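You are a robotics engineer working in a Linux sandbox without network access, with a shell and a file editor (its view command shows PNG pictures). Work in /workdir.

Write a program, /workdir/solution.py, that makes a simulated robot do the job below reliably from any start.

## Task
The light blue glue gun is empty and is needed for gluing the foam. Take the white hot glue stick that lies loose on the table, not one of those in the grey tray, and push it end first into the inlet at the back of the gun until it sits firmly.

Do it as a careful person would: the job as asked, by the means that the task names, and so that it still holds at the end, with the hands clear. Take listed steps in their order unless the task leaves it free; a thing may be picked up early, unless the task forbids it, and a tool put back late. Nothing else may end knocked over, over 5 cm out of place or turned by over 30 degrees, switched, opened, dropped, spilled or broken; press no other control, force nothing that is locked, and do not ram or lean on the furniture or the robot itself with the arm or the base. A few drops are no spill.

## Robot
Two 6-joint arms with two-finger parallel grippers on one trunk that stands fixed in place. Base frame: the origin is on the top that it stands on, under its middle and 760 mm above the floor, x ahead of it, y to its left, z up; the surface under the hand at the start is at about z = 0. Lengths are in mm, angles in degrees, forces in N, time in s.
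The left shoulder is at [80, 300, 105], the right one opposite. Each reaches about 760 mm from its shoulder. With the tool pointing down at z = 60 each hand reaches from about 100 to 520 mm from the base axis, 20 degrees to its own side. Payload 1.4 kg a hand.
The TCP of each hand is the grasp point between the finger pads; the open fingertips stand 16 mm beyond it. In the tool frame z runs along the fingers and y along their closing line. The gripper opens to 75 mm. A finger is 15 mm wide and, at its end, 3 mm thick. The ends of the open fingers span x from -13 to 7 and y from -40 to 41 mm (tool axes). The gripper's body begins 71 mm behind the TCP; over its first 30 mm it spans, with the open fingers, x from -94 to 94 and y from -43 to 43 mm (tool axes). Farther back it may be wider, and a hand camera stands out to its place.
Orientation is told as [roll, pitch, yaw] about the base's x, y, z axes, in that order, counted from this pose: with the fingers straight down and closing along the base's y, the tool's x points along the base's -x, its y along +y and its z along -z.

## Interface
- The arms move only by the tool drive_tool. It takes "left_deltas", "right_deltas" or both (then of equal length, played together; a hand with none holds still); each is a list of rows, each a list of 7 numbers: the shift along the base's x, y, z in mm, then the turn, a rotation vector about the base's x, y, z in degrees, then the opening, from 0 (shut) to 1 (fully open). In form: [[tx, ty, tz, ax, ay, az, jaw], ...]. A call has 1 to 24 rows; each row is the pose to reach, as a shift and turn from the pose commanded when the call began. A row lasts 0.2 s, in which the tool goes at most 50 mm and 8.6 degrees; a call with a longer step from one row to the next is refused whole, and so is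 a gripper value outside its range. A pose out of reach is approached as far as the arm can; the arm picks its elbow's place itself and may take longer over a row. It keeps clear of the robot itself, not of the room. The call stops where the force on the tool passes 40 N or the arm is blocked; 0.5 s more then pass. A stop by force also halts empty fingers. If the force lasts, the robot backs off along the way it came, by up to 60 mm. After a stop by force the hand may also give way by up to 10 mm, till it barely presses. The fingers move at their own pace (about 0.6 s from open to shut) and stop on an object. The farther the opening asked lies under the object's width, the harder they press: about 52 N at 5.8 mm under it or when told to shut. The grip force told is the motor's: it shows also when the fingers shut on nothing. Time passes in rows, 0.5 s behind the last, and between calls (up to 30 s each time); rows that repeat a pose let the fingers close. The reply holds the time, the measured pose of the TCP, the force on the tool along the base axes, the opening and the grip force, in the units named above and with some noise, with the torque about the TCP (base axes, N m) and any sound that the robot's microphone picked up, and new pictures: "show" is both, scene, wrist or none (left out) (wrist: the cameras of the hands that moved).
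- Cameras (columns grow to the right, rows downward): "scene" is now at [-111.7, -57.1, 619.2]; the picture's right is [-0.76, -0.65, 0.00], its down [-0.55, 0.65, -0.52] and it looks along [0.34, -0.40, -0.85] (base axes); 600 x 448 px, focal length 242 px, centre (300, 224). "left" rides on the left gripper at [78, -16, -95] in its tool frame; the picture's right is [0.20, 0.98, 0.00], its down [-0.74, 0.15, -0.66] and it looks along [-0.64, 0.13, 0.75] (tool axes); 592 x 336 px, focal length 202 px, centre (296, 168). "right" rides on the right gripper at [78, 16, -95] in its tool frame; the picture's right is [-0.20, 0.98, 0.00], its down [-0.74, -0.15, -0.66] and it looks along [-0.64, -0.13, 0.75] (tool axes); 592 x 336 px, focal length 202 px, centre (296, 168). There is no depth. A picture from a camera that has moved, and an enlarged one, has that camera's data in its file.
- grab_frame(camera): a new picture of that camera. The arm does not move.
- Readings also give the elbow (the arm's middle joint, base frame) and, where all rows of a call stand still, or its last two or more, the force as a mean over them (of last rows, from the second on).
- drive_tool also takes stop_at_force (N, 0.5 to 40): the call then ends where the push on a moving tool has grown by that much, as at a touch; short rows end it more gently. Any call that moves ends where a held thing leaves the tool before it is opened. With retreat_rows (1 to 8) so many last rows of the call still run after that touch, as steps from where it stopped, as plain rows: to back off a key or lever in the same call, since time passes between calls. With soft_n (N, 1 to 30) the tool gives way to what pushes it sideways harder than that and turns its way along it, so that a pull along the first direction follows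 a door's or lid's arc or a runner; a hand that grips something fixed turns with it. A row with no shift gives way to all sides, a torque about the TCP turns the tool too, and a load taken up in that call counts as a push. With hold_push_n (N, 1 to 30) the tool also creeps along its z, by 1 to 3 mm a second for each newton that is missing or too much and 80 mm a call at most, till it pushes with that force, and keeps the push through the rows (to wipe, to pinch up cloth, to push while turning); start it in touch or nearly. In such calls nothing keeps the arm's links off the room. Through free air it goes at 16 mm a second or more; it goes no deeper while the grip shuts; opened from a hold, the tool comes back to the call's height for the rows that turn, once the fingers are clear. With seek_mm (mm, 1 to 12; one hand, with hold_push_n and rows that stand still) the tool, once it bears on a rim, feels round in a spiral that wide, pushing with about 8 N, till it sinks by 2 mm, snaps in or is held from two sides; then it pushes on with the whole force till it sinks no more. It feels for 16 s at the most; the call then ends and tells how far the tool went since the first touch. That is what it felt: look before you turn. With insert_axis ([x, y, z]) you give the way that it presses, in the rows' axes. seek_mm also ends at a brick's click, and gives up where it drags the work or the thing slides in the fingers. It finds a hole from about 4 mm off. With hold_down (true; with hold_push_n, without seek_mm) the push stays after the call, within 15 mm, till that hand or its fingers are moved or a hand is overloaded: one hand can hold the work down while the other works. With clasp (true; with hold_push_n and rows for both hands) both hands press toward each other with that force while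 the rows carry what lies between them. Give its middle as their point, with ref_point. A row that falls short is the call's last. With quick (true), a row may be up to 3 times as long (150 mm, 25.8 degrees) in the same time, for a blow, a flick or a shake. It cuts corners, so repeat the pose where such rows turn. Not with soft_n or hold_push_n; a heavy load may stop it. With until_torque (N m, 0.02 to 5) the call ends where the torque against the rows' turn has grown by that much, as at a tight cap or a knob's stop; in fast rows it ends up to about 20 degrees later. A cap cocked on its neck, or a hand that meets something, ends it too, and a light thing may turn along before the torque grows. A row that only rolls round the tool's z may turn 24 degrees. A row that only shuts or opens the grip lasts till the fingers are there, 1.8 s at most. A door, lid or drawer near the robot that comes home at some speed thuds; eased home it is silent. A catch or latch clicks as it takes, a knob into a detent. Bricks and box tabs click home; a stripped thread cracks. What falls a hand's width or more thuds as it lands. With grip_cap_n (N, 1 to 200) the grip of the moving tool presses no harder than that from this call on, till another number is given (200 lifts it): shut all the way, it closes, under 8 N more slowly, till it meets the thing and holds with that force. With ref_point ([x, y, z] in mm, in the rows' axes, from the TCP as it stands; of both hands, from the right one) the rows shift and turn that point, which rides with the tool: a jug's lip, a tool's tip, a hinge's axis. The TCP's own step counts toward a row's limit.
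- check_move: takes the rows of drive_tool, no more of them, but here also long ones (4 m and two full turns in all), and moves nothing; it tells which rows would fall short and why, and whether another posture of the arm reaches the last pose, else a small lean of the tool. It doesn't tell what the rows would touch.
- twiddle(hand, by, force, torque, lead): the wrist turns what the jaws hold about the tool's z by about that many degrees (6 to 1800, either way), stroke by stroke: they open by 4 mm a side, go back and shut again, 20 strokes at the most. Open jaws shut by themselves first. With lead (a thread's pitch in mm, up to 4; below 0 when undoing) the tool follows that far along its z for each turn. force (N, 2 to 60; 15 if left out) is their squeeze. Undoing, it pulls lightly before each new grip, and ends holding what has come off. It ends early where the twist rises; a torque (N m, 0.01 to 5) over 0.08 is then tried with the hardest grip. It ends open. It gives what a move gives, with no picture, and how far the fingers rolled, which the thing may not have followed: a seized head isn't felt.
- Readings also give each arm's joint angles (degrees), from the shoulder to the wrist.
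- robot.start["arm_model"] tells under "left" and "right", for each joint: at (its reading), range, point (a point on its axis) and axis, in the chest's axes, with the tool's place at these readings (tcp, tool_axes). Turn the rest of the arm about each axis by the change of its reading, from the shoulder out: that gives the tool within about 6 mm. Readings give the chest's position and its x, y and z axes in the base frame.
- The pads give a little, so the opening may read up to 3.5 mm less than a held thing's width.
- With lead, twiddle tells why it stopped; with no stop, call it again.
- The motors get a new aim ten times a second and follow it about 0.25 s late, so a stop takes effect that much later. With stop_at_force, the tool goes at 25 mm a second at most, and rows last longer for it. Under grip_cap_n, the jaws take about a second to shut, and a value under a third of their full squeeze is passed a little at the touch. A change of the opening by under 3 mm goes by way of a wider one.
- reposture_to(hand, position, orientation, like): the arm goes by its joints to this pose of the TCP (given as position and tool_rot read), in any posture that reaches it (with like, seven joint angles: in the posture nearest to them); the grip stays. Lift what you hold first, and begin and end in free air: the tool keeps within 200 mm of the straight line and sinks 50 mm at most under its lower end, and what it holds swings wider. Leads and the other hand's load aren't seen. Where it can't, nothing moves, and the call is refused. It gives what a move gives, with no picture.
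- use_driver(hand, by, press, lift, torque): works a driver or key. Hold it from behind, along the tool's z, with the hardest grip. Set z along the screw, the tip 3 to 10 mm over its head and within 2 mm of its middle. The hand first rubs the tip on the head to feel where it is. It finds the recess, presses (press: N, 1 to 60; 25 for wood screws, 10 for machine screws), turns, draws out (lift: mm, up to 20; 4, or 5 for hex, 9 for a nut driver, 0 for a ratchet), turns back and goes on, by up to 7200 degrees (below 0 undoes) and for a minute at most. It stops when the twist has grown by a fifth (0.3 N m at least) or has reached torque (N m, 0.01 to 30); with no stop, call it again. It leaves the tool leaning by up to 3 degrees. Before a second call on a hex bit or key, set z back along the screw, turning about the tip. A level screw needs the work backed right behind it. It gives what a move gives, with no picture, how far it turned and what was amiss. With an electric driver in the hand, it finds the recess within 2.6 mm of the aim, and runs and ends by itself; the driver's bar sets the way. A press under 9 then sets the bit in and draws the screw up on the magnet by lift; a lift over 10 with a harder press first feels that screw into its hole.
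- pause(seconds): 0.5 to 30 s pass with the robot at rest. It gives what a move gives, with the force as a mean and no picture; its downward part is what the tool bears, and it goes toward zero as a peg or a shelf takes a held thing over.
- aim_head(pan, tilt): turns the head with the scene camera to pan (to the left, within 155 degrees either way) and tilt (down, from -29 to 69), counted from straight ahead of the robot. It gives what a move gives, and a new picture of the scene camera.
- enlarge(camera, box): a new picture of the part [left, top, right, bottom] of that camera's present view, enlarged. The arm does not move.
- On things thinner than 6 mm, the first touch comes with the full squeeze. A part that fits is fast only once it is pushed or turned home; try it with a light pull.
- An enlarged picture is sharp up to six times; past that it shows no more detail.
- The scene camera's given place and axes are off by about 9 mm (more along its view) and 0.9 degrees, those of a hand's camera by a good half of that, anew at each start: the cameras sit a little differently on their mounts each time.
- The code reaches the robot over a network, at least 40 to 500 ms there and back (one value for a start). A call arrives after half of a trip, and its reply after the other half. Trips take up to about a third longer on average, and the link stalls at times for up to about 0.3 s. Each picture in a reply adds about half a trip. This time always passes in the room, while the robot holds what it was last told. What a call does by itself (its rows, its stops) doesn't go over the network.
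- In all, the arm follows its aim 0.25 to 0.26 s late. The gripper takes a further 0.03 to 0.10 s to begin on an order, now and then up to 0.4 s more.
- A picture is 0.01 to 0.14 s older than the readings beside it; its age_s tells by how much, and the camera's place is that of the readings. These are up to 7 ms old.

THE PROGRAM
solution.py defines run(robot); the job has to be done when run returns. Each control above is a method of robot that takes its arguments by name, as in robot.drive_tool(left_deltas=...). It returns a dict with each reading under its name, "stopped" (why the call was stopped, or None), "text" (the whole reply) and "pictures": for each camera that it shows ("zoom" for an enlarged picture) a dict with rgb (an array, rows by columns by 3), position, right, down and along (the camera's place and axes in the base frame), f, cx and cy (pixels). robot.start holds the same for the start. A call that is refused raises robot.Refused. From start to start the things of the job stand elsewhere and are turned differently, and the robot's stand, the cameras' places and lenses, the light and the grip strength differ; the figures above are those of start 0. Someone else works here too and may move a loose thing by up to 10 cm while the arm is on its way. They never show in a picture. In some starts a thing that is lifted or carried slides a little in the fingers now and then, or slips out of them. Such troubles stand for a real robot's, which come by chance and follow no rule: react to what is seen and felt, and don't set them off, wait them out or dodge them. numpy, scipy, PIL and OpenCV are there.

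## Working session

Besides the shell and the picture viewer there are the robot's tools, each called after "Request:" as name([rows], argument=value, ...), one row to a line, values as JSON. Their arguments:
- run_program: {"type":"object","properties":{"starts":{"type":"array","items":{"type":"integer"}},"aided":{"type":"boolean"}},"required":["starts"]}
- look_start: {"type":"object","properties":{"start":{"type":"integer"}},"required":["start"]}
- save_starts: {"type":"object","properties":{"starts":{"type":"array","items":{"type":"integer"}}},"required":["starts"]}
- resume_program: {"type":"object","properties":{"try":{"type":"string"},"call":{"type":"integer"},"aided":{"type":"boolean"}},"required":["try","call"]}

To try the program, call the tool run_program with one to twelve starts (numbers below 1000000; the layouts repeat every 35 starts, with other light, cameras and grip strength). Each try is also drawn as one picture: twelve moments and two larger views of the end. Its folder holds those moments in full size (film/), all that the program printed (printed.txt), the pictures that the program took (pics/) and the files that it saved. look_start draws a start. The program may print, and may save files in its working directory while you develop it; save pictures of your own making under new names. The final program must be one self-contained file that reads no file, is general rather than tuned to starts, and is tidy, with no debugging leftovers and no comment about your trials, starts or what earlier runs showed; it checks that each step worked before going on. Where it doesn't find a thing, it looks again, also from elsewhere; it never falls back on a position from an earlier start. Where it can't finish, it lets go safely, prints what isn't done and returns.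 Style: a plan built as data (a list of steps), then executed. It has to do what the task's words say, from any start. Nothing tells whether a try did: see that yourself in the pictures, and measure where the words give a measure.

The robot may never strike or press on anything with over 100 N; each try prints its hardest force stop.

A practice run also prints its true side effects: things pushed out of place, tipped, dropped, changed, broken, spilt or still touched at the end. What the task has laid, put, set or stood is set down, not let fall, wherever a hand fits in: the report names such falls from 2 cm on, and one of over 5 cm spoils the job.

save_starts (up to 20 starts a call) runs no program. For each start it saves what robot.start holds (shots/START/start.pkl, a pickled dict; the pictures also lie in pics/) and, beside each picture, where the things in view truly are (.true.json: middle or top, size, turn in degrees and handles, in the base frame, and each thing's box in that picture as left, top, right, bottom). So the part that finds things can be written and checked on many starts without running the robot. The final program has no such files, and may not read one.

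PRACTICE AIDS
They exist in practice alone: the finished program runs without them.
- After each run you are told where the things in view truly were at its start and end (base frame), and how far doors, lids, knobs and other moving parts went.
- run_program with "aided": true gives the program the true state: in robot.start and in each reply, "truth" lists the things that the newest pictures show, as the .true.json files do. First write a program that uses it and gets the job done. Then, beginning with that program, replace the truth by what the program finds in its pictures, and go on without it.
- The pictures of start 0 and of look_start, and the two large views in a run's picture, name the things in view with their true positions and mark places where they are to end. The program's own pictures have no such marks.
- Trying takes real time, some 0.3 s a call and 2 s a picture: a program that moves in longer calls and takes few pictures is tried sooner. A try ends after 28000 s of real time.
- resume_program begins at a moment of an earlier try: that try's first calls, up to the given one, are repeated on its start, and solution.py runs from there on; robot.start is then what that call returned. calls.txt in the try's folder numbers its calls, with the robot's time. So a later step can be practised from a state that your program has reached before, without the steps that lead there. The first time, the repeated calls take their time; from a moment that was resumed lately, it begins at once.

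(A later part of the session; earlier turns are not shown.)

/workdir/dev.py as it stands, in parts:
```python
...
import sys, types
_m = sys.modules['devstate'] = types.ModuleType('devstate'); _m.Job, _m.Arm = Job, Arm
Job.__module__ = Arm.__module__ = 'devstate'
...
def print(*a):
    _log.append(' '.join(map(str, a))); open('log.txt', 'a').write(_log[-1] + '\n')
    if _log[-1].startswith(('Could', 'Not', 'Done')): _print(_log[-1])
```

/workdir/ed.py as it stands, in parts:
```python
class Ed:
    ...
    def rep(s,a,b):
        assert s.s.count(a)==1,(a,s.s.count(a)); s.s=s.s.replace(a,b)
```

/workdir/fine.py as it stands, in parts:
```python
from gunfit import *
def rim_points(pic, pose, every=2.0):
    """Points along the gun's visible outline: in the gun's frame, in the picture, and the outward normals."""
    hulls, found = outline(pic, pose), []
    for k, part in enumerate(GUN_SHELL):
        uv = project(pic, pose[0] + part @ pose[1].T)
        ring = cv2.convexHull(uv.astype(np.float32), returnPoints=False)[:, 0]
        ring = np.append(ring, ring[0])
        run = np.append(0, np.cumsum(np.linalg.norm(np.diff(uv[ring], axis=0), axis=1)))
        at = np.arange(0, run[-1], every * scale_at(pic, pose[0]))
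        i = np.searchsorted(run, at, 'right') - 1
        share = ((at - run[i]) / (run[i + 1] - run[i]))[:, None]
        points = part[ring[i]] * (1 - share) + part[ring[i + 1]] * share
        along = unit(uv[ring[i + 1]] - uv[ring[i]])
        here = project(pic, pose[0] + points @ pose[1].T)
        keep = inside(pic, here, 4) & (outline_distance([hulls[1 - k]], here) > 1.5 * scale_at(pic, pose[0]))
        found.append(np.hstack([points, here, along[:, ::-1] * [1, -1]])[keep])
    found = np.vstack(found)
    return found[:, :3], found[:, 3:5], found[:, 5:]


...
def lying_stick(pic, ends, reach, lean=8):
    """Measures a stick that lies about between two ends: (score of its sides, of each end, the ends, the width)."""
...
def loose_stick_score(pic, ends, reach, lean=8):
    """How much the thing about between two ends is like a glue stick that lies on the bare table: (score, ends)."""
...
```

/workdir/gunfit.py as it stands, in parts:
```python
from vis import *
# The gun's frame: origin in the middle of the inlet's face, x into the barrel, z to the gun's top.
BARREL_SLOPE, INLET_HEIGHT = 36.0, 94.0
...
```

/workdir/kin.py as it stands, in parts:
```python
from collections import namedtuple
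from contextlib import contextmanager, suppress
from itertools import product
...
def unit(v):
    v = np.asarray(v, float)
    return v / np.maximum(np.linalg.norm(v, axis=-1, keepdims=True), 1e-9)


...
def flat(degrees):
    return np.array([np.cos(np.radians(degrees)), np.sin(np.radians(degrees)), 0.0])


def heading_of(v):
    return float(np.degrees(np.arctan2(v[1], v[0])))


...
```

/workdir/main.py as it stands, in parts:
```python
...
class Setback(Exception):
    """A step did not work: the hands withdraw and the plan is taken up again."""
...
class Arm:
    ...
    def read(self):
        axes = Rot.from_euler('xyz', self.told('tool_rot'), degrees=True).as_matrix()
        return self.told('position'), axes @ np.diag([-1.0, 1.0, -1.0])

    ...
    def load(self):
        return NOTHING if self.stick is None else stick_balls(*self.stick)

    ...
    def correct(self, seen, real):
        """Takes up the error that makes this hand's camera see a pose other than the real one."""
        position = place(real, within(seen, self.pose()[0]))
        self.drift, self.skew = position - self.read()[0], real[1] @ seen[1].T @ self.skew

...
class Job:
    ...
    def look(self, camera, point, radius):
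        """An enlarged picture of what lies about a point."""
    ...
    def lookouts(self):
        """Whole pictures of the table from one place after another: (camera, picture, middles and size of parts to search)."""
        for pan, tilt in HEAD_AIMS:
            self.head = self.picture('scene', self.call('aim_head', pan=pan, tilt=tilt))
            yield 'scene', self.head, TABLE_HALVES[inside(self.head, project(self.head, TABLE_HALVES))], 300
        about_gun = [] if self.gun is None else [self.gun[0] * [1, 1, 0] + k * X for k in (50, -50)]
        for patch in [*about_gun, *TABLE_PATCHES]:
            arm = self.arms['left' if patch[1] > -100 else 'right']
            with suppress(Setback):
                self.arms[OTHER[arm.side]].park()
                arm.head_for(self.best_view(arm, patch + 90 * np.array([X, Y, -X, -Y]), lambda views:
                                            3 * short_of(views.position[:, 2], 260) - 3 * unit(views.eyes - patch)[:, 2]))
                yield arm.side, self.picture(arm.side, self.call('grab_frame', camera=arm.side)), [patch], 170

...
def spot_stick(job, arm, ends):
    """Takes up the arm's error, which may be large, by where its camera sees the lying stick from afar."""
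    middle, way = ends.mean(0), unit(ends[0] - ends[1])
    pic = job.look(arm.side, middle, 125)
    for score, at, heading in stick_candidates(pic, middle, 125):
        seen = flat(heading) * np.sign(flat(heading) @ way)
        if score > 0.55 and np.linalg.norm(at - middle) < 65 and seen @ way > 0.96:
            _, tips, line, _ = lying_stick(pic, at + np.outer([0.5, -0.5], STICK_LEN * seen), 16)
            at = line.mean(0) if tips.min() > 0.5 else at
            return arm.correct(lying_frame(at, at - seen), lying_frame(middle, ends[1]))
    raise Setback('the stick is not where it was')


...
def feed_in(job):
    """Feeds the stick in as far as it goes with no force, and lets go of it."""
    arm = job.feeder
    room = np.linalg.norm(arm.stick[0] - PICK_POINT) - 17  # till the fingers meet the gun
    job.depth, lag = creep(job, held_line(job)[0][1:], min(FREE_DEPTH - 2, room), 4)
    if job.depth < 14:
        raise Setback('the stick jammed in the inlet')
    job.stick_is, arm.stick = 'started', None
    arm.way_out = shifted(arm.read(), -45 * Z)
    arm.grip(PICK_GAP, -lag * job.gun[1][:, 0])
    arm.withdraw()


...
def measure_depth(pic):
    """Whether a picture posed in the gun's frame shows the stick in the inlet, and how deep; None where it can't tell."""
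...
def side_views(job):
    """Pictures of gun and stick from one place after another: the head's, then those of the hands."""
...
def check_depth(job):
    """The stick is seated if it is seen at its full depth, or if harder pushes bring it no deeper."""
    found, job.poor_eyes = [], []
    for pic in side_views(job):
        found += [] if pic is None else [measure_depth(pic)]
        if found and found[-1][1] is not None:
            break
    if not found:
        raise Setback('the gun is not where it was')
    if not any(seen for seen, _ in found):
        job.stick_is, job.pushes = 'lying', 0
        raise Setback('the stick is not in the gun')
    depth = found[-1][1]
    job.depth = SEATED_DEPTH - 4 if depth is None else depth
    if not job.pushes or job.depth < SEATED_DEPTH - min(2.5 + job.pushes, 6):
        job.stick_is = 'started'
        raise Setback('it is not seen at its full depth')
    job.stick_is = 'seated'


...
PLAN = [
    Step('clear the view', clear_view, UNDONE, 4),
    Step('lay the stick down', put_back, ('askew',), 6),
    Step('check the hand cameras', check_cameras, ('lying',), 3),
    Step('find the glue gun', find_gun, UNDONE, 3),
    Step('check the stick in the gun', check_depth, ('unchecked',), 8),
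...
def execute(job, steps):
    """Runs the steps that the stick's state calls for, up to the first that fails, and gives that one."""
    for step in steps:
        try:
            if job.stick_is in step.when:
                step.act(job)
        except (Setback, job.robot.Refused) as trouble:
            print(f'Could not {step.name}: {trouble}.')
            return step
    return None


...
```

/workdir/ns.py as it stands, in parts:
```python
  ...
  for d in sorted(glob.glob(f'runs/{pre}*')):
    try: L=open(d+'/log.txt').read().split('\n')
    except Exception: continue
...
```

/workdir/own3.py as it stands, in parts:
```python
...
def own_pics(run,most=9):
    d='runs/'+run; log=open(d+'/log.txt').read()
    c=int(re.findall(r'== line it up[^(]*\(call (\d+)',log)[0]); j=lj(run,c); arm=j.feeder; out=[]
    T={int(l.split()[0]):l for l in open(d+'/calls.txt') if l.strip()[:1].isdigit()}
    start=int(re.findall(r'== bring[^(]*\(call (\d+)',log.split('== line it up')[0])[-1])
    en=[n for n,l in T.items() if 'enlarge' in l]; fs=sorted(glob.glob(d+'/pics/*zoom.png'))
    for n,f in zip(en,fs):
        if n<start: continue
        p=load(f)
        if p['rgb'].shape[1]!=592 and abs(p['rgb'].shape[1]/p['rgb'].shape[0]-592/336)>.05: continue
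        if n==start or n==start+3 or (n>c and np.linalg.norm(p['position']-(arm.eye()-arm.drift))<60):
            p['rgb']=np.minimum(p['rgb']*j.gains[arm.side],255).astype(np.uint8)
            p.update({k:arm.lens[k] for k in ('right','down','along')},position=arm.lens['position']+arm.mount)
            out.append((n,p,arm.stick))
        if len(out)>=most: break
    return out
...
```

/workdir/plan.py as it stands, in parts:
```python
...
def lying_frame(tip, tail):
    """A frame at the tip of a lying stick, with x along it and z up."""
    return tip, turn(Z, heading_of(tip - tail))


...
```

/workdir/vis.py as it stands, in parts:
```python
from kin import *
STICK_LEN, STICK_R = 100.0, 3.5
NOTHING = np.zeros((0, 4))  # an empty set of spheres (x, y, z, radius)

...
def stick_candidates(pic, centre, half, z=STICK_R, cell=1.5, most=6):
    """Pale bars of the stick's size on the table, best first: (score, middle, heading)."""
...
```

```bash
cd /workdir && cat > sp.py <<'EOF'
import sys,re,glob,pickle,types,runpy
from dv import *
import main
m=sys.modules['devstate']=types.ModuleType('devstate'); m.Job,m.Arm=main.Job,main.Arm
from multiprocessing import Pool
def one(d):
    out=[]
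    try:
        calls=[l.split() for l in open(d+'/calls.txt')]
        log=open(d+'/log.txt').read()
    except Exception: return out
    pc=[int(c[0]) for c in calls if c[3] in('enlarge','grab_frame','aim_head')]
    pics=[f for f in sorted(glob.glob(d+'/pics/*.png'),key=lambda f:int(f.split('/')[-1].split('_')[0])) if '/000_' not in f]
    for mm in re.finditer(r'== pick the stick up \(call (\d+).*\n(.*)\n((?:.*\n){0,6})',log):
        n=int(mm.group(1))
        try:
            i,job=pickle.load(open(f'{d}/job{n}.pkl','rb'))
            k=next(i for i,c in enumerate(pc) if c>n); pic=load(pics[k])
        except Exception as e: continue
        if 'spot' not in mm.group(3): continue
        side='left' if mm.group(2).split()[2]=='l' else 'right'
        pic['rgb']=np.minimum(pic['rgb']*job.gains[side],255).astype(np.uint8)
        ends=job.ends; middle,way=ends.mean(0),unit(ends[0]-ends[1])
        c=stick_candidates(pic,middle,125)
        s=''
        for sc,at,h in c+[(0,middle,heading_of(way))]:
            al=flat(h)*np.sign(flat(h)@way)
            if np.linalg.norm(at-middle)<110 and al@way>.96:
                ls,e=loose_stick_score(pic,at+np.outer([.5,-.5],100*al),16)
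                s+=f' [{sc:.2f} {ls:.2f} d{np.linalg.norm(e.mean(0)-middle):.0f} L{np.linalg.norm(e[0]-e[1]):.0f}]'
        out.append(d[5:].replace('start','')+f':{n}'+s)
    return out
with Pool(6) as p:
    for o in p.map(one,[d for r in sys.argv[1:] for d in sorted(glob.glob(f'runs/{r}_*'))]):
        for l in o: print(l)
EOF
nproc; timeout 550 python3 sp.py 036 037 038 039 040 041
```

```text
2
036_100:10 [1.00 1.00 d18 L103] [0.43 0.08 d55 L59] [0.33 0.18 d36 L113] [0.00 0.99 d18 L103]
036_101:10 [1.01 1.00 d8 L100] [0.00 1.00 d8 L101]
036_102:11 [0.98 1.00 d36 L104] [0.32 0.17 d50 L98] [0.00 0.04 d26 L101]
036_103:16 [1.00 0.91 d17 L96] [0.41 0.10 d80 L112] [0.00 0.75 d17 L96]
036_77:10 [1.00 0.51 d48 L113] [0.61 0.00 d84 L96] [0.44 0.11 d87 L126] [0.00 0.01 d26 L90]
036_77:39 [1.00 0.59 d48 L112] [0.61 0.00 d83 L97] [0.00 0.01 d24 L91]
036_77:68 [0.96 0.55 d48 L113] [0.54 0.00 d83 L94] [0.49 0.24 d37 L85] [0.00 0.01 d23 L96]
036_89:10 [1.00 1.00 d5 L96] [0.51 0.30 d41 L99] [0.41 0.00 d69 L113] [0.00 1.00 d5 L96]
036_92:11 [1.00 1.00 d30 L104] [0.34 0.13 d55 L86] [0.00 0.01 d15 L76]
036_95:11 [0.92 0.99 d27 L103] [0.38 0.12 d16 L129] [0.00 0.84 d25 L100]
036_95:170 [0.79 0.99 d28 L103] [0.00 0.80 d25 L100]
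036_95:470 [0.75 1.00 d34 L102] [0.00 0.10 d20 L82]
036_96:11 [1.00 1.00 d15 L101] [0.00 0.98 d16 L101]
036_97:10 [1.00 0.99 d9 L102] [0.39 0.10 d111 L114] [0.38 0.08 d22 L84] [0.33 0.10 d29 L83] [0.00 0.99 d9 L102]
036_98:10 [1.01 1.00 d35 L106] [0.39 0.20 d53 L98] [0.00 0.02 d20 L88]
036_99:10 [1.00 1.00 d21 L99] [0.53 0.00 d29 L105] [0.43 0.06 d27 L113] [0.00 0.97 d21 L99]
037_105:11 [1.00 1.00 d9 L106] [0.37 0.04 d56 L125] [0.00 1.00 d9 L106]
037_107:11 [0.94 0.99 d20 L104] [0.32 0.28 d51 L95] [0.00 0.63 d20 L104]
037_109:10 [0.96 0.46 d23 L114] [0.56 0.25 d50 L90] [0.48 0.08 d39 L68] [0.46 0.00 d71 L86] [0.36 0.11 d102 L95] [0.00 0.40 d23 L114]
037_110:11 [1.01 1.00 d5 L100] [0.61 0.00 d63 L65] [0.38 0.00 d81 L61] [0.00 1.00 d5 L100]
037_114:10 [1.01 1.00 d15 L106] [0.42 0.25 d24 L90] [0.33 0.04 d60 L135] [0.00 1.00 d15 L107]
037_119:11 [1.00 1.00 d26 L99] [0.58 0.26 d37 L90] [0.31 0.00 d80 L91] [0.00 0.13 d16 L71]
037_125:11 [0.98 0.68 d27 L110] [0.00 0.11 d19 L76]
037_128:10 [1.01 1.00 d24 L99] [0.35 0.10 d36 L124] [0.33 0.12 d60 L67] [0.00 0.91 d24 L100]
037_129:10 [1.00 1.00 d8 L100] [0.45 0.31 d44 L99] [0.36 0.21 d62 L102] [0.31 0.06 d50 L121] [0.00 1.00 d7 L101]
037_130:10 [0.93 1.00 d17 L102] [0.00 0.94 d17 L102]
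037_137:11 [1.00 0.99 d10 L104] [0.50 0.00 d112 L82] [0.35 0.24 d40 L91] [0.00 0.99 d10 L104]
037_139:11 [0.94 0.84 d4 L104] [0.35 0.32 d26 L100] [0.00 0.82 d5 L104]
038_139:11 [0.97 0.00 d93 L106] [0.00 0.01 d21 L85]
038_139:21 [0.92 0.74 d24 L107] [0.00 0.97 d24 L107]
038_141:10 [0.97 0.79 d44 L110] [0.67 0.42 d33 L99] [0.36 0.00 d65 L90] [0.00 0.28 d23 L107]
038_143:10 [0.48 0.19 d60 L81] [0.00 0.02 d10 L74]
038_143:19 [1.00 0.99 d18 L102] [0.44 0.08 d42 L81] [0.00 0.93 d18 L102]
038_143:422 [1.00 1.00 d14 L97] [0.36 0.00 d54 L76] [0.32 0.21 d41 L92] [0.00 0.98 d14 L97]
038_146:10 [0.99 0.77 d25 L110] [0.53 0.14 d53 L59] [0.38 0.06 d39 L123] [0.00 0.82 d22 L104]
038_148:10 [1.00 0.99 d17 L105] [0.33 0.08 d36 L76] [0.00 0.92 d17 L105]
038_148:90 [1.00 1.00 d34 L105] [0.35 0.09 d64 L66] [0.33 0.15 d17 L87] [0.00 0.14 d11 L55]
038_150:10 [0.00 0.02 d4 L55]
038_150:19 [0.98 0.68 d19 L111] [0.42 0.28 d28 L105] [0.37 0.11 d73 L116] [0.00 0.65 d19 L111]
038_152:10 [1.01 1.00 d35 L103] [0.48 0.00 d76 L96] [0.42 0.24 d88 L91] [0.34 0.00 d78 L98] [0.00 0.11 d10 L69]
038_152:117 [1.01 1.00 d34 L104] [0.55 0.16 d88 L76] [0.46 0.09 d68 L129] [0.41 0.14 d79 L119] [0.00 0.11 d18 L83]
038_73:10 [1.00 1.00 d85 L99] [0.47 0.00 d74 L113] [0.00 0.01 d22 L82]
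038_73:19 [1.01 1.00 d9 L102] [0.44 0.09 d60 L65] [0.41 0.09 d43 L75] [0.00 1.00 d9 L102]
039_153:11 [1.00 0.99 d13 L106] [0.47 0.09 d46 L81] [0.41 0.00 d70 L91] [0.00 0.99 d13 L106]
039_153:121 [0.81 0.00 d115 L87] [0.72 0.00 d103 L119] [0.63 0.00 d19 L123] [0.47 0.00 d24 L105] [0.43 0.00 d47 L122] [0.00 0.00 d19 L123]
039_153:208 [0.62 0.00 d16 L98] [0.56 0.00 d107 L95] [0.41 0.00 d49 L121] [0.41 0.00 d72 L127] [0.38 0.00 d34 L80] [0.00 0.00 d16 L98]
039_153:287 [0.77 0.00 d105 L96] [0.62 0.00 d20 L122] [0.47 0.00 d48 L122] [0.00 0.00 d20 L121]
039_153:369 [0.74 0.00 d105 L106] [0.63 0.00 d82 L124] [0.63 0.00 d20 L122] [0.00 0.00 d20 L122]
039_153:450 [0.78 0.00 d105 L101] [0.63 0.00 d19 L122] [0.55 0.00 d48 L122] [0.00 0.00 d19 L123]
039_153:530 [0.74 0.00 d104 L117] [0.62 0.00 d20 L123] [0.37 0.00 d48 L87] [0.00 0.00 d19 L122]
039_153:610 [0.81 0.00 d115 L61] [0.73 0.00 d104 L94] [0.63 0.00 d14 L98] [0.49 0.00 d46 L101] [0.00 0.00 d19 L122]
039_153:691 [0.80 0.00 d114 L59] [0.73 0.00 d107 L69] [0.63 0.00 d20 L122] [0.47 0.00 d46 L98] [0.00 0.00 d20 L122]
039_153:777 [0.62 0.00 d15 L98] [0.61 0.00 d82 L123] [0.41 0.00 d47 L79] [0.38 0.00 d19 L119] [0.00 0.00 d15 L98]
039_153:856 [0.72 0.00 d107 L100] [0.63 0.00 d22 L123] [0.37 0.00 d49 L101] [0.36 0.00 d17 L121] [0.00 0.00 d23 L106]
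039_153:937 [0.75 0.00 d107 L90] [0.63 0.00 d19 L122] [0.62 0.00 d82 L125] [0.39 0.00 d61 L57] [0.00 0.00 d19 L123]
039_153:1016 [0.81 0.00 d33 L112] [0.78 0.00 d45 L132] [0.65 0.00 d78 L60] [0.00 0.00 d12 L107]
039_153:1104 [0.62 0.00 d19 L120] [0.62 0.00 d81 L122] [0.53 0.00 d107 L75] [0.42 0.00 d59 L66] [0.41 0.00 d46 L98] [0.00 0.00 d19 L121]
039_153:1189 [0.80 0.00 d32 L119] [0.65 0.00 d60 L102] [0.64 0.00 d46 L71] [0.00 0.00 d12 L108]
039_153:1271 [0.77 0.00 d44 L82] [0.71 0.00 d46 L88] [0.65 0.22 d71 L117] [0.00 0.00 d13 L108]
039_153:1355 [0.74 0.00 d104 L123] [0.63 0.00 d20 L124] [0.57 0.00 d48 L122] [0.00 0.00 d20 L122]
039_153:1436 [0.78 0.00 d50 L101] [0.73 0.00 d42 L84] [0.62 0.00 d22 L126] [0.00 0.00 d14 L108]
039_153:1531 [0.62 0.25 d38 L87] [0.30 0.61 d14 L109] [0.00 0.54 d15 L110]
039_155:11 [1.00 0.83 d16 L109] [0.39 0.23 d41 L92] [0.00 0.83 d15 L109]
039_155:36 [0.98 0.63 d13 L111] [0.45 0.28 d38 L103] [0.42 0.17 d38 L111] [0.00 0.65 d13 L111]
039_157:10 [1.01 1.00 d14 L105] [0.60 0.12 d101 L84] [0.40 0.09 d34 L127] [0.00 1.00 d14 L105]
039_157:34 [0.97 1.00 d18 L104] [0.54 0.00 d61 L137] [0.39 0.08 d41 L67] [0.00 0.97 d18 L104]
039_158:10 [0.98 0.86 d18 L109] [0.55 0.10 d100 L85] [0.48 0.04 d44 L120] [0.44 0.37 d85 L110] [0.00 0.83 d18 L109]
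039_160:11 [0.96 1.00 d26 L101] [0.43 0.10 d63 L67] [0.00 0.90 d26 L101]
039_160:94 [0.89 0.95 d47 L98] [0.45 0.00 d97 L128] [0.34 0.12 d68 L55] [0.00 0.01 d19 L106]
039_163:11 [1.01 1.00 d7 L100] [0.32 0.08 d33 L80] [0.00 1.00 d7 L100]
039_163:51 [0.88 1.00 d12 L96] [0.00 1.00 d12 L96]
039_166:11 [1.00 1.00 d15 L102] [0.35 0.19 d59 L106] [0.00 0.98 d15 L101]
039_169:10 [0.99 1.00 d15 L107] [0.53 0.00 d58 L81] [0.49 0.09 d41 L71] [0.47 0.23 d45 L90] [0.45 0.00 d33 L95] [0.00 1.00 d15 L107]
039_169:124 [0.81 0.00 d19 L99] [0.61 0.00 d66 L119] [0.50 0.00 d53 L80] [0.47 0.00 d38 L78] [0.00 0.00 d27 L100]
039_169:207 [0.82 0.29 d109 L117] [0.00 0.06 d20 L72]
039_169:286 [0.00 0.14 d14 L121]
039_169:360 [0.79 0.00 d75 L117] [0.78 0.78 d75 L101] [0.61 0.00 d45 L109] [0.46 0.00 d65 L131] [0.00 0.10 d11 L60]
039_169:447 [0.83 0.00 d49 L69] [0.81 0.00 d9 L121] [0.61 0.00 d62 L119] [0.37 0.00 d92 L98] [0.00 0.00 d9 L120]
039_169:529 [0.62 0.26 d98 L69] [0.46 0.03 d50 L116] [0.35 0.05 d65 L81] [0.00 0.00 d9 L64]
039_169:609 [0.63 0.25 d107 L72] [0.00 0.00 d19 L69]
039_169:688 [0.75 0.31 d89 L85] [0.00 0.00 d20 L85]
039_169:767 [0.83 0.28 d86 L83] [0.38 0.32 d39 L107] [0.00 0.01 d10 L60]
039_169:847 [0.65 0.28 d98 L77] [0.00 0.06 d23 L87]
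039_169:926 [0.82 0.29 d100 L125] [0.00 0.00 d13 L105]
039_169:1076 [0.80 0.00 d60 L99] [0.76 0.67 d75 L108] [0.60 0.00 d39 L97] [0.45 0.00 d66 L126] [0.42 0.12 d93 L56] [0.00 0.06 d12 L60]
039_169:1161 [0.43 0.00 d82 L107] [0.40 0.00 d107 L136] [0.00 0.11 d6 L65]
039_169:1240 [0.39 0.20 d83 L127] [0.00 0.01 d13 L118]
039_169:1319 [0.82 0.28 d104 L119] [0.00 0.02 d16 L79]
039_169:1398 [0.74 0.11 d100 L88] [0.38 0.25 d92 L89] [0.31 0.79 d91 L96] [0.00 0.00 d18 L83]
039_169:1478 [0.00 0.46 d18 L92]
039_169:1557 [0.64 0.00 d91 L83] [0.61 0.00 d92 L82] [0.48 0.00 d26 L127] [0.44 0.20 d79 L112] [0.00 0.00 d27 L121]
040_158:10 [0.97 0.83 d18 L109] [0.57 0.32 d38 L102] [0.50 0.16 d101 L86] [0.42 0.38 d86 L111] [0.32 0.20 d69 L111] [0.00 0.78 d18 L109]
040_158:245 [1.00 0.78 d17 L110] [0.55 0.25 d99 L86] [0.51 0.13 d36 L114] [0.48 0.50 d87 L100] [0.00 0.78 d18 L110]
040_70001:10 [1.01 1.00 d11 L97] [0.43 0.17 d62 L75] [0.40 0.04 d53 L129] [0.40 0.60 d62 L104] [0.34 0.09 d48 L68] [0.00 1.00 d11 L97]
040_70005:11 [1.01 1.00 d8 L102] [0.40 0.00 d101 L67] [0.00 1.00 d8 L102]
040_70005:328 [0.84 0.00 d100 L129] [0.69 0.19 d66 L90] [0.64 0.00 d23 L99] [0.60 0.13 d38 L119] [0.42 0.07 d70 L110] [0.00 0.00 d10 L112]
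040_70009:11 [1.01 1.00 d17 L105] [0.00 1.00 d17 L105]
040_70009:146 [1.01 1.00 d6 L103] [0.36 0.11 d51 L129] [0.00 1.00 d6 L103]
040_70009:252 [1.01 1.00 d15 L105] [0.37 0.11 d49 L60] [0.00 1.00 d15 L105]
040_70012:10 [1.00 0.99 d5 L100] [0.40 0.26 d29 L107] [0.36 0.16 d61 L82] [0.00 0.99 d5 L100]
040_70012:153 [1.00 1.00 d16 L101] [0.41 0.31 d43 L99] [0.38 0.30 d18 L105] [0.00 0.90 d17 L101]
040_70012:172 [1.00 1.00 d17 L101] [0.44 0.32 d26 L99] [0.00 0.90 d17 L101]
040_70012:198 [1.00 1.00 d19 L101] [0.43 0.24 d25 L110] [0.33 0.07 d63 L64] [0.00 0.88 d20 L101]
040_70012:230 [1.01 1.00 d17 L101] [0.37 0.14 d42 L87] [0.00 0.95 d17 L101]
040_70023:11 [1.00 1.00 d15 L104] [0.00 1.00 d15 L104]
040_70023:166 [0.94 0.72 d28 L111] [0.73 0.10 d87 L118] [0.33 0.07 d25 L71] [0.00 0.06 d27 L101]
040_70030:10 [1.00 1.00 d25 L99] [0.59 0.01 d79 L65] [0.35 0.09 d35 L86] [0.34 0.00 d116 L59] [0.00 0.81 d24 L100]
040_70033:11 [1.00 1.00 d11 L104] [0.70 0.17 d100 L85] [0.49 0.46 d47 L106] [0.36 0.08 d42 L66] [0.00 1.00 d11 L104]
040_70033:108 [0.99 1.00 d17 L101] [0.33 0.11 d43 L53] [0.00 1.00 d17 L101]
041_158:10 [0.97 0.83 d18 L109] [0.58 0.09 d18 L63] [0.50 0.13 d100 L85] [0.41 0.49 d88 L100] [0.32 0.28 d56 L102] [0.00 0.81 d18 L109]
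041_70002:11 [0.93 0.95 d23 L103] [0.74 0.00 d28 L103] [0.36 0.11 d52 L129] [0.00 0.87 d23 L104]
041_70005:11 [1.01 1.00 d9 L102] [0.43 0.00 d108 L96] [0.31 0.02 d51 L74] [0.30 0.08 d32 L85] [0.00 1.00 d9 L102]
041_70005:106 [0.94 0.61 d32 L112] [0.00 0.84 d30 L108]
041_70005:119 [0.94 0.62 d31 L112] [0.00 0.84 d30 L108]
041_70005:134 [0.95 0.60 d26 L112] [0.00 0.44 d14 L87]
041_70005:149 [0.94 0.57 d31 L112] [0.00 0.84 d29 L109]
041_70005:162 [0.95 0.58 d27 L112] [0.00 0.42 d15 L86]
041_70005:175 [0.94 0.59 d31 L112] [0.00 0.86 d30 L108]
041_70005:190 [0.94 0.54 d22 L113] [0.00 0.83 d20 L109]
041_70005:210 [0.94 0.58 d32 L112] [0.00 0.86 d30 L108]
041_70005:223 [0.92 0.55 d28 L113] [0.32 0.03 d74 L124] [0.00 0.45 d16 L87]
041_70005:243 [0.92 0.56 d32 L112] [0.00 0.82 d31 L109]
041_70005:259 [0.94 0.53 d21 L113] [0.00 0.81 d19 L109]
041_70005:279 [0.94 0.60 d32 L112] [0.00 0.87 d30 L108]
041_70009:11 [1.01 1.00 d16 L105] [0.00 1.00 d16 L105]
041_70020:11 [0.97 0.67 d13 L109] [0.49 0.15 d12 L75] [0.00 0.84 d14 L109]
041_70020:77 [0.96 0.88 d13 L109] [0.45 0.38 d42 L94] [0.00 0.84 d13 L109]
041_70028:11 [0.99 1.00 d25 L105] [0.82 0.61 d88 L93] [0.43 0.41 d31 L92] [0.34 0.08 d75 L129] [0.00 0.08 d18 L111]
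041_70028:310 [0.71 0.00 d63 L107] [0.00 0.00 d16 L105]
041_70028:428 [0.41 0.09 d91 L81] [0.00 0.10 d27 L113]
041_70028:543 [0.44 0.00 d82 L121] [0.00 0.12 d26 L100]
041_70028:660 [0.51 0.75 d108 L106] [0.00 0.27 d18 L88]
041_70028:776 [0.00 0.00 d25 L103]
041_70028:893 [0.00 0.00 d8 L88]
041_70028:1008 [0.00 0.00 d12 L112]
041_70028:1126 [0.00 0.00 d6 L86]
041_70028:1243 [0.71 0.11 d46 L119] [0.40 0.00 d110 L79] [0.00 0.17 d20 L71]
041_70028:1372 [0.49 0.24 d102 L75] [0.43 0.00 d120 L84] [0.00 0.13 d8 L61]
041_70028:1487 [0.33 0.14 d71 L51] [0.00 0.13 d14 L53]
041_70028:1603 [0.37 0.08 d81 L69] [0.33 0.52 d24 L109] [0.00 0.68 d23 L108]
```

```bash
cd /workdir && mkdir -p keep9 && cp kin.py vis.py gunfit.py fine.py plan.py main.py keep9/ && cat > e.py <<'EOF'
from ed import Ed
with Ed('main.py') as e:
    e.rep('''    pic = job.look(arm.side, middle, 125)
    for score, at, heading in stick_candidates(pic, middle, 125):
        seen = flat(heading) * np.sign(flat(heading) @ way)
        if score > 0.55 and np.linalg.norm(at - middle) < 65 and seen @ way > 0.96:
            _, tips, line, _ = lying_stick(pic, at + np.outer([0.5, -0.5], STICK_LEN * seen), 16)
            at = line.mean(0) if tips.min() > 0.5 else at
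            return arm.correct(lying_frame(at, at - seen), lying_frame(middle, ends[1]))
    raise Setback('the stick is not where it was')
''','''    pic, best, seen = job.look(arm.side, middle, 125), 1.15, None
    for likeness, at, heading in [*stick_candidates(pic, middle, 125), (0.5, middle, heading_of(way))]:
        along = flat(heading) * np.sign(flat(heading) @ way)
        if np.linalg.norm(at - middle) < 65 and along @ way > 0.96:
            score, line = loose_stick_score(pic, at + np.outer([0.5, -0.5], STICK_LEN * along), 16)
            if likeness + score > best:
                best, seen = likeness + score, line
    if seen is None:
        raise Setback('the stick is not where it was')
    arm.correct(lying_frame(seen.mean(0), seen[1]), lying_frame(middle, ends[1]))
''')
    e.rep('''    found, job.poor_eyes = [], []
    for pic in side_views(job):
        found += [] if pic is None else [measure_depth(pic)]
        if found and found[-1][1] is not None:
            break
    if not found:
        raise Setback('the gun is not where it was')
    if not any(seen for seen, _ in found):
        job.stick_is, job.pushes = 'lying', 0
        raise Setback('the stick is not in the gun')
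    depth = found[-1][1]
''','''    job.poor_eyes, depth = [], None
    proofs = 1 if job.pushes else 2  # a stick that was lost has to be seen in the gun from two places
    for pic in filter(None, side_views(job)):
        seen, measured = measure_depth(pic)
        proofs, depth = proofs - seen, measured or depth
        if proofs <= 0 and depth:
            break
    if proofs > 0:
        job.stick_is, job.pushes = 'lying', 0
        raise Setback('the stick is not in the gun')
''')
    e.rep("if job.depth < 14:","if job.depth < 17:")
    e.rep("except (Setback, job.robot.Refused) as trouble:","except (Setback, job.robot.Refused, ValueError) as trouble:")
EOF
python3 e.py && cat fs.py && python3 fs.py 036 037 038 039 040 041 | tail -30 | cut -c1-220
```

```text
import sys,glob,re
# usage: fs.py RUNPREFIX.. : one entry per feed: side roll witness creeps
rows=[]
for pre in sys.argv[1:]:
  for d in sorted(glob.glob(f'runs/{pre}*')):
    try: L=open(d+'/log.txt').read().split('\n')
    except Exception: continue
    side=None;cur=None
    for l in L:
        l=l.strip()
        if l.startswith('pick '): side=l.split()[2]+l.split()[3]
        if l.startswith('view '): view=re.sub(r"[\[\]'(),]|\.0 "," ",l[5:]).split()
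        if l.startswith('== put its tip'): cur=[d.split('start')[1],side,view,0,'',[]]; rows.append(cur)
        if cur and l.startswith('creep'):
            x=float(re.findall(r'-?[\d.]+',l)[0])
            if x<7: cur[3]+=1
            else: cur[4]='in'; cur=None
        elif cur and l.startswith('Could'): cur[4]=l.split(':')[1][:28]; cur=None
for r in sorted(rows,key=lambda r:abs(float(r[2][0]))): print(r[0],r[1],*r[2],'|',r[3],r[4])Traceback (most recent call last):
  File "/workdir/fs.py", line 18, in <module>
    elif cur and l.startswith('Could'): cur[4]=l.split(':')[1][:28]; cur=None
                                               ~~~~~~~~~~~~^^^
IndexError: list index out of range
```

```bash
cd /workdir && cat > e.py <<'EOF'
from ed import Ed
with Ed('kin.py') as e:
    e.rep('''from collections import namedtuple
''','''"""Loads the loose hot glue stick into the glue gun.

The head's camera finds gun and stick. One hand picks the stick up and feeds it into the inlet, guided by two cameras.
Then one hand holds the gun while the other pushes the stick home, and a last look measures how deep it sits.
The arms' readings are far coarser than the inlet, so each hand takes up its error from what its camera sees.
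The plan is the list PLAN at the end. Lengths are in mm, angles in degrees, forces in N.
"""
from collections import namedtuple
''')
with Ed('vis.py') as e:
    e.rep('''STICK_LEN, STICK_R = 100.0, 3.5
''','''# ---------------------------------------------------------------- pictures
STICK_LEN, STICK_R = 100.0, 3.5
''')
with Ed('gunfit.py') as e:
    e.rep('''# The gun's frame: origin''','''# ---------------------------------------------------------------- finding the gun
# The gun's frame: origin''')
with Ed('fine.py') as e:
    e.rep('''def rim_points(''','''# ---------------------------------------------------------------- measuring gun, stick and cameras
def rim_points(''')
EOF
python3 e.py
cat > cat.sh <<'EOF'
for f in "$@"; do grep -v -E '^from (kin|vis|gunfit|stickfit|plan|fine) import' $f; printf '\n\n'; done | python3 -c "import sys; open('solution.py','w').write(sys.stdin.read().rstrip('\n')+'\n')"
EOF
sh cat.sh kin.py vis.py gunfit.py fine.py plan.py main.py && python3 - <<'EOF'
import ast,re,collections
s=open('solution.py').read(); t=ast.parse(s)
names=[]
for n in ast.walk(t):
    if isinstance(n,(ast.FunctionDef,ast.ClassDef)): names.append(n.name)
for n in t.body:
    if isinstance(n,ast.Assign):
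        for x in ast.walk(n.targets[0]):
            if isinstance(x,ast.Name): names.append(x.id)
for n in set(names):
    c=len(re.findall(r'\b'+n+r'\b',s))
    if c<2: print('unused',n)
at=collections.Counter(n.attr for n in ast.walk(t) if isinstance(n,ast.Attribute) and isinstance(n.ctx,ast.Store))
ld=collections.Counter(n.attr for n in ast.walk(t) if isinstance(n,ast.Attribute) and isinstance(n.ctx,ast.Load))
print([a for a in at if not ld[a]])
print(len(s.split('\n')), max(map(len,s.split('\n'))), sum(len(l)>125 for l in s.split('\n')))
# functions with defaults never given
print([n.name for n in t.body if isinstance(n,ast.FunctionDef) and not ast.get_docstring(n)])
EOF
python3 -m pyflakes solution.py 2>&1 | head -5
```

```text
[]
1559 127 7
['unit', 'turn', 'flat', 'heading_of', 'place', 'within', 'project', 'rays', 'on_plane', 'inside', 'sample', 'log_colour', 'gun_shell', 'standing', 'blueness', 'moved', 'balls_at', 'stick_balls', 'room_between', 'angle_about_bore', 'clear_view', 'find_gun', 'bring_stick', 'run']
python3.13: No module named pyflakes
```

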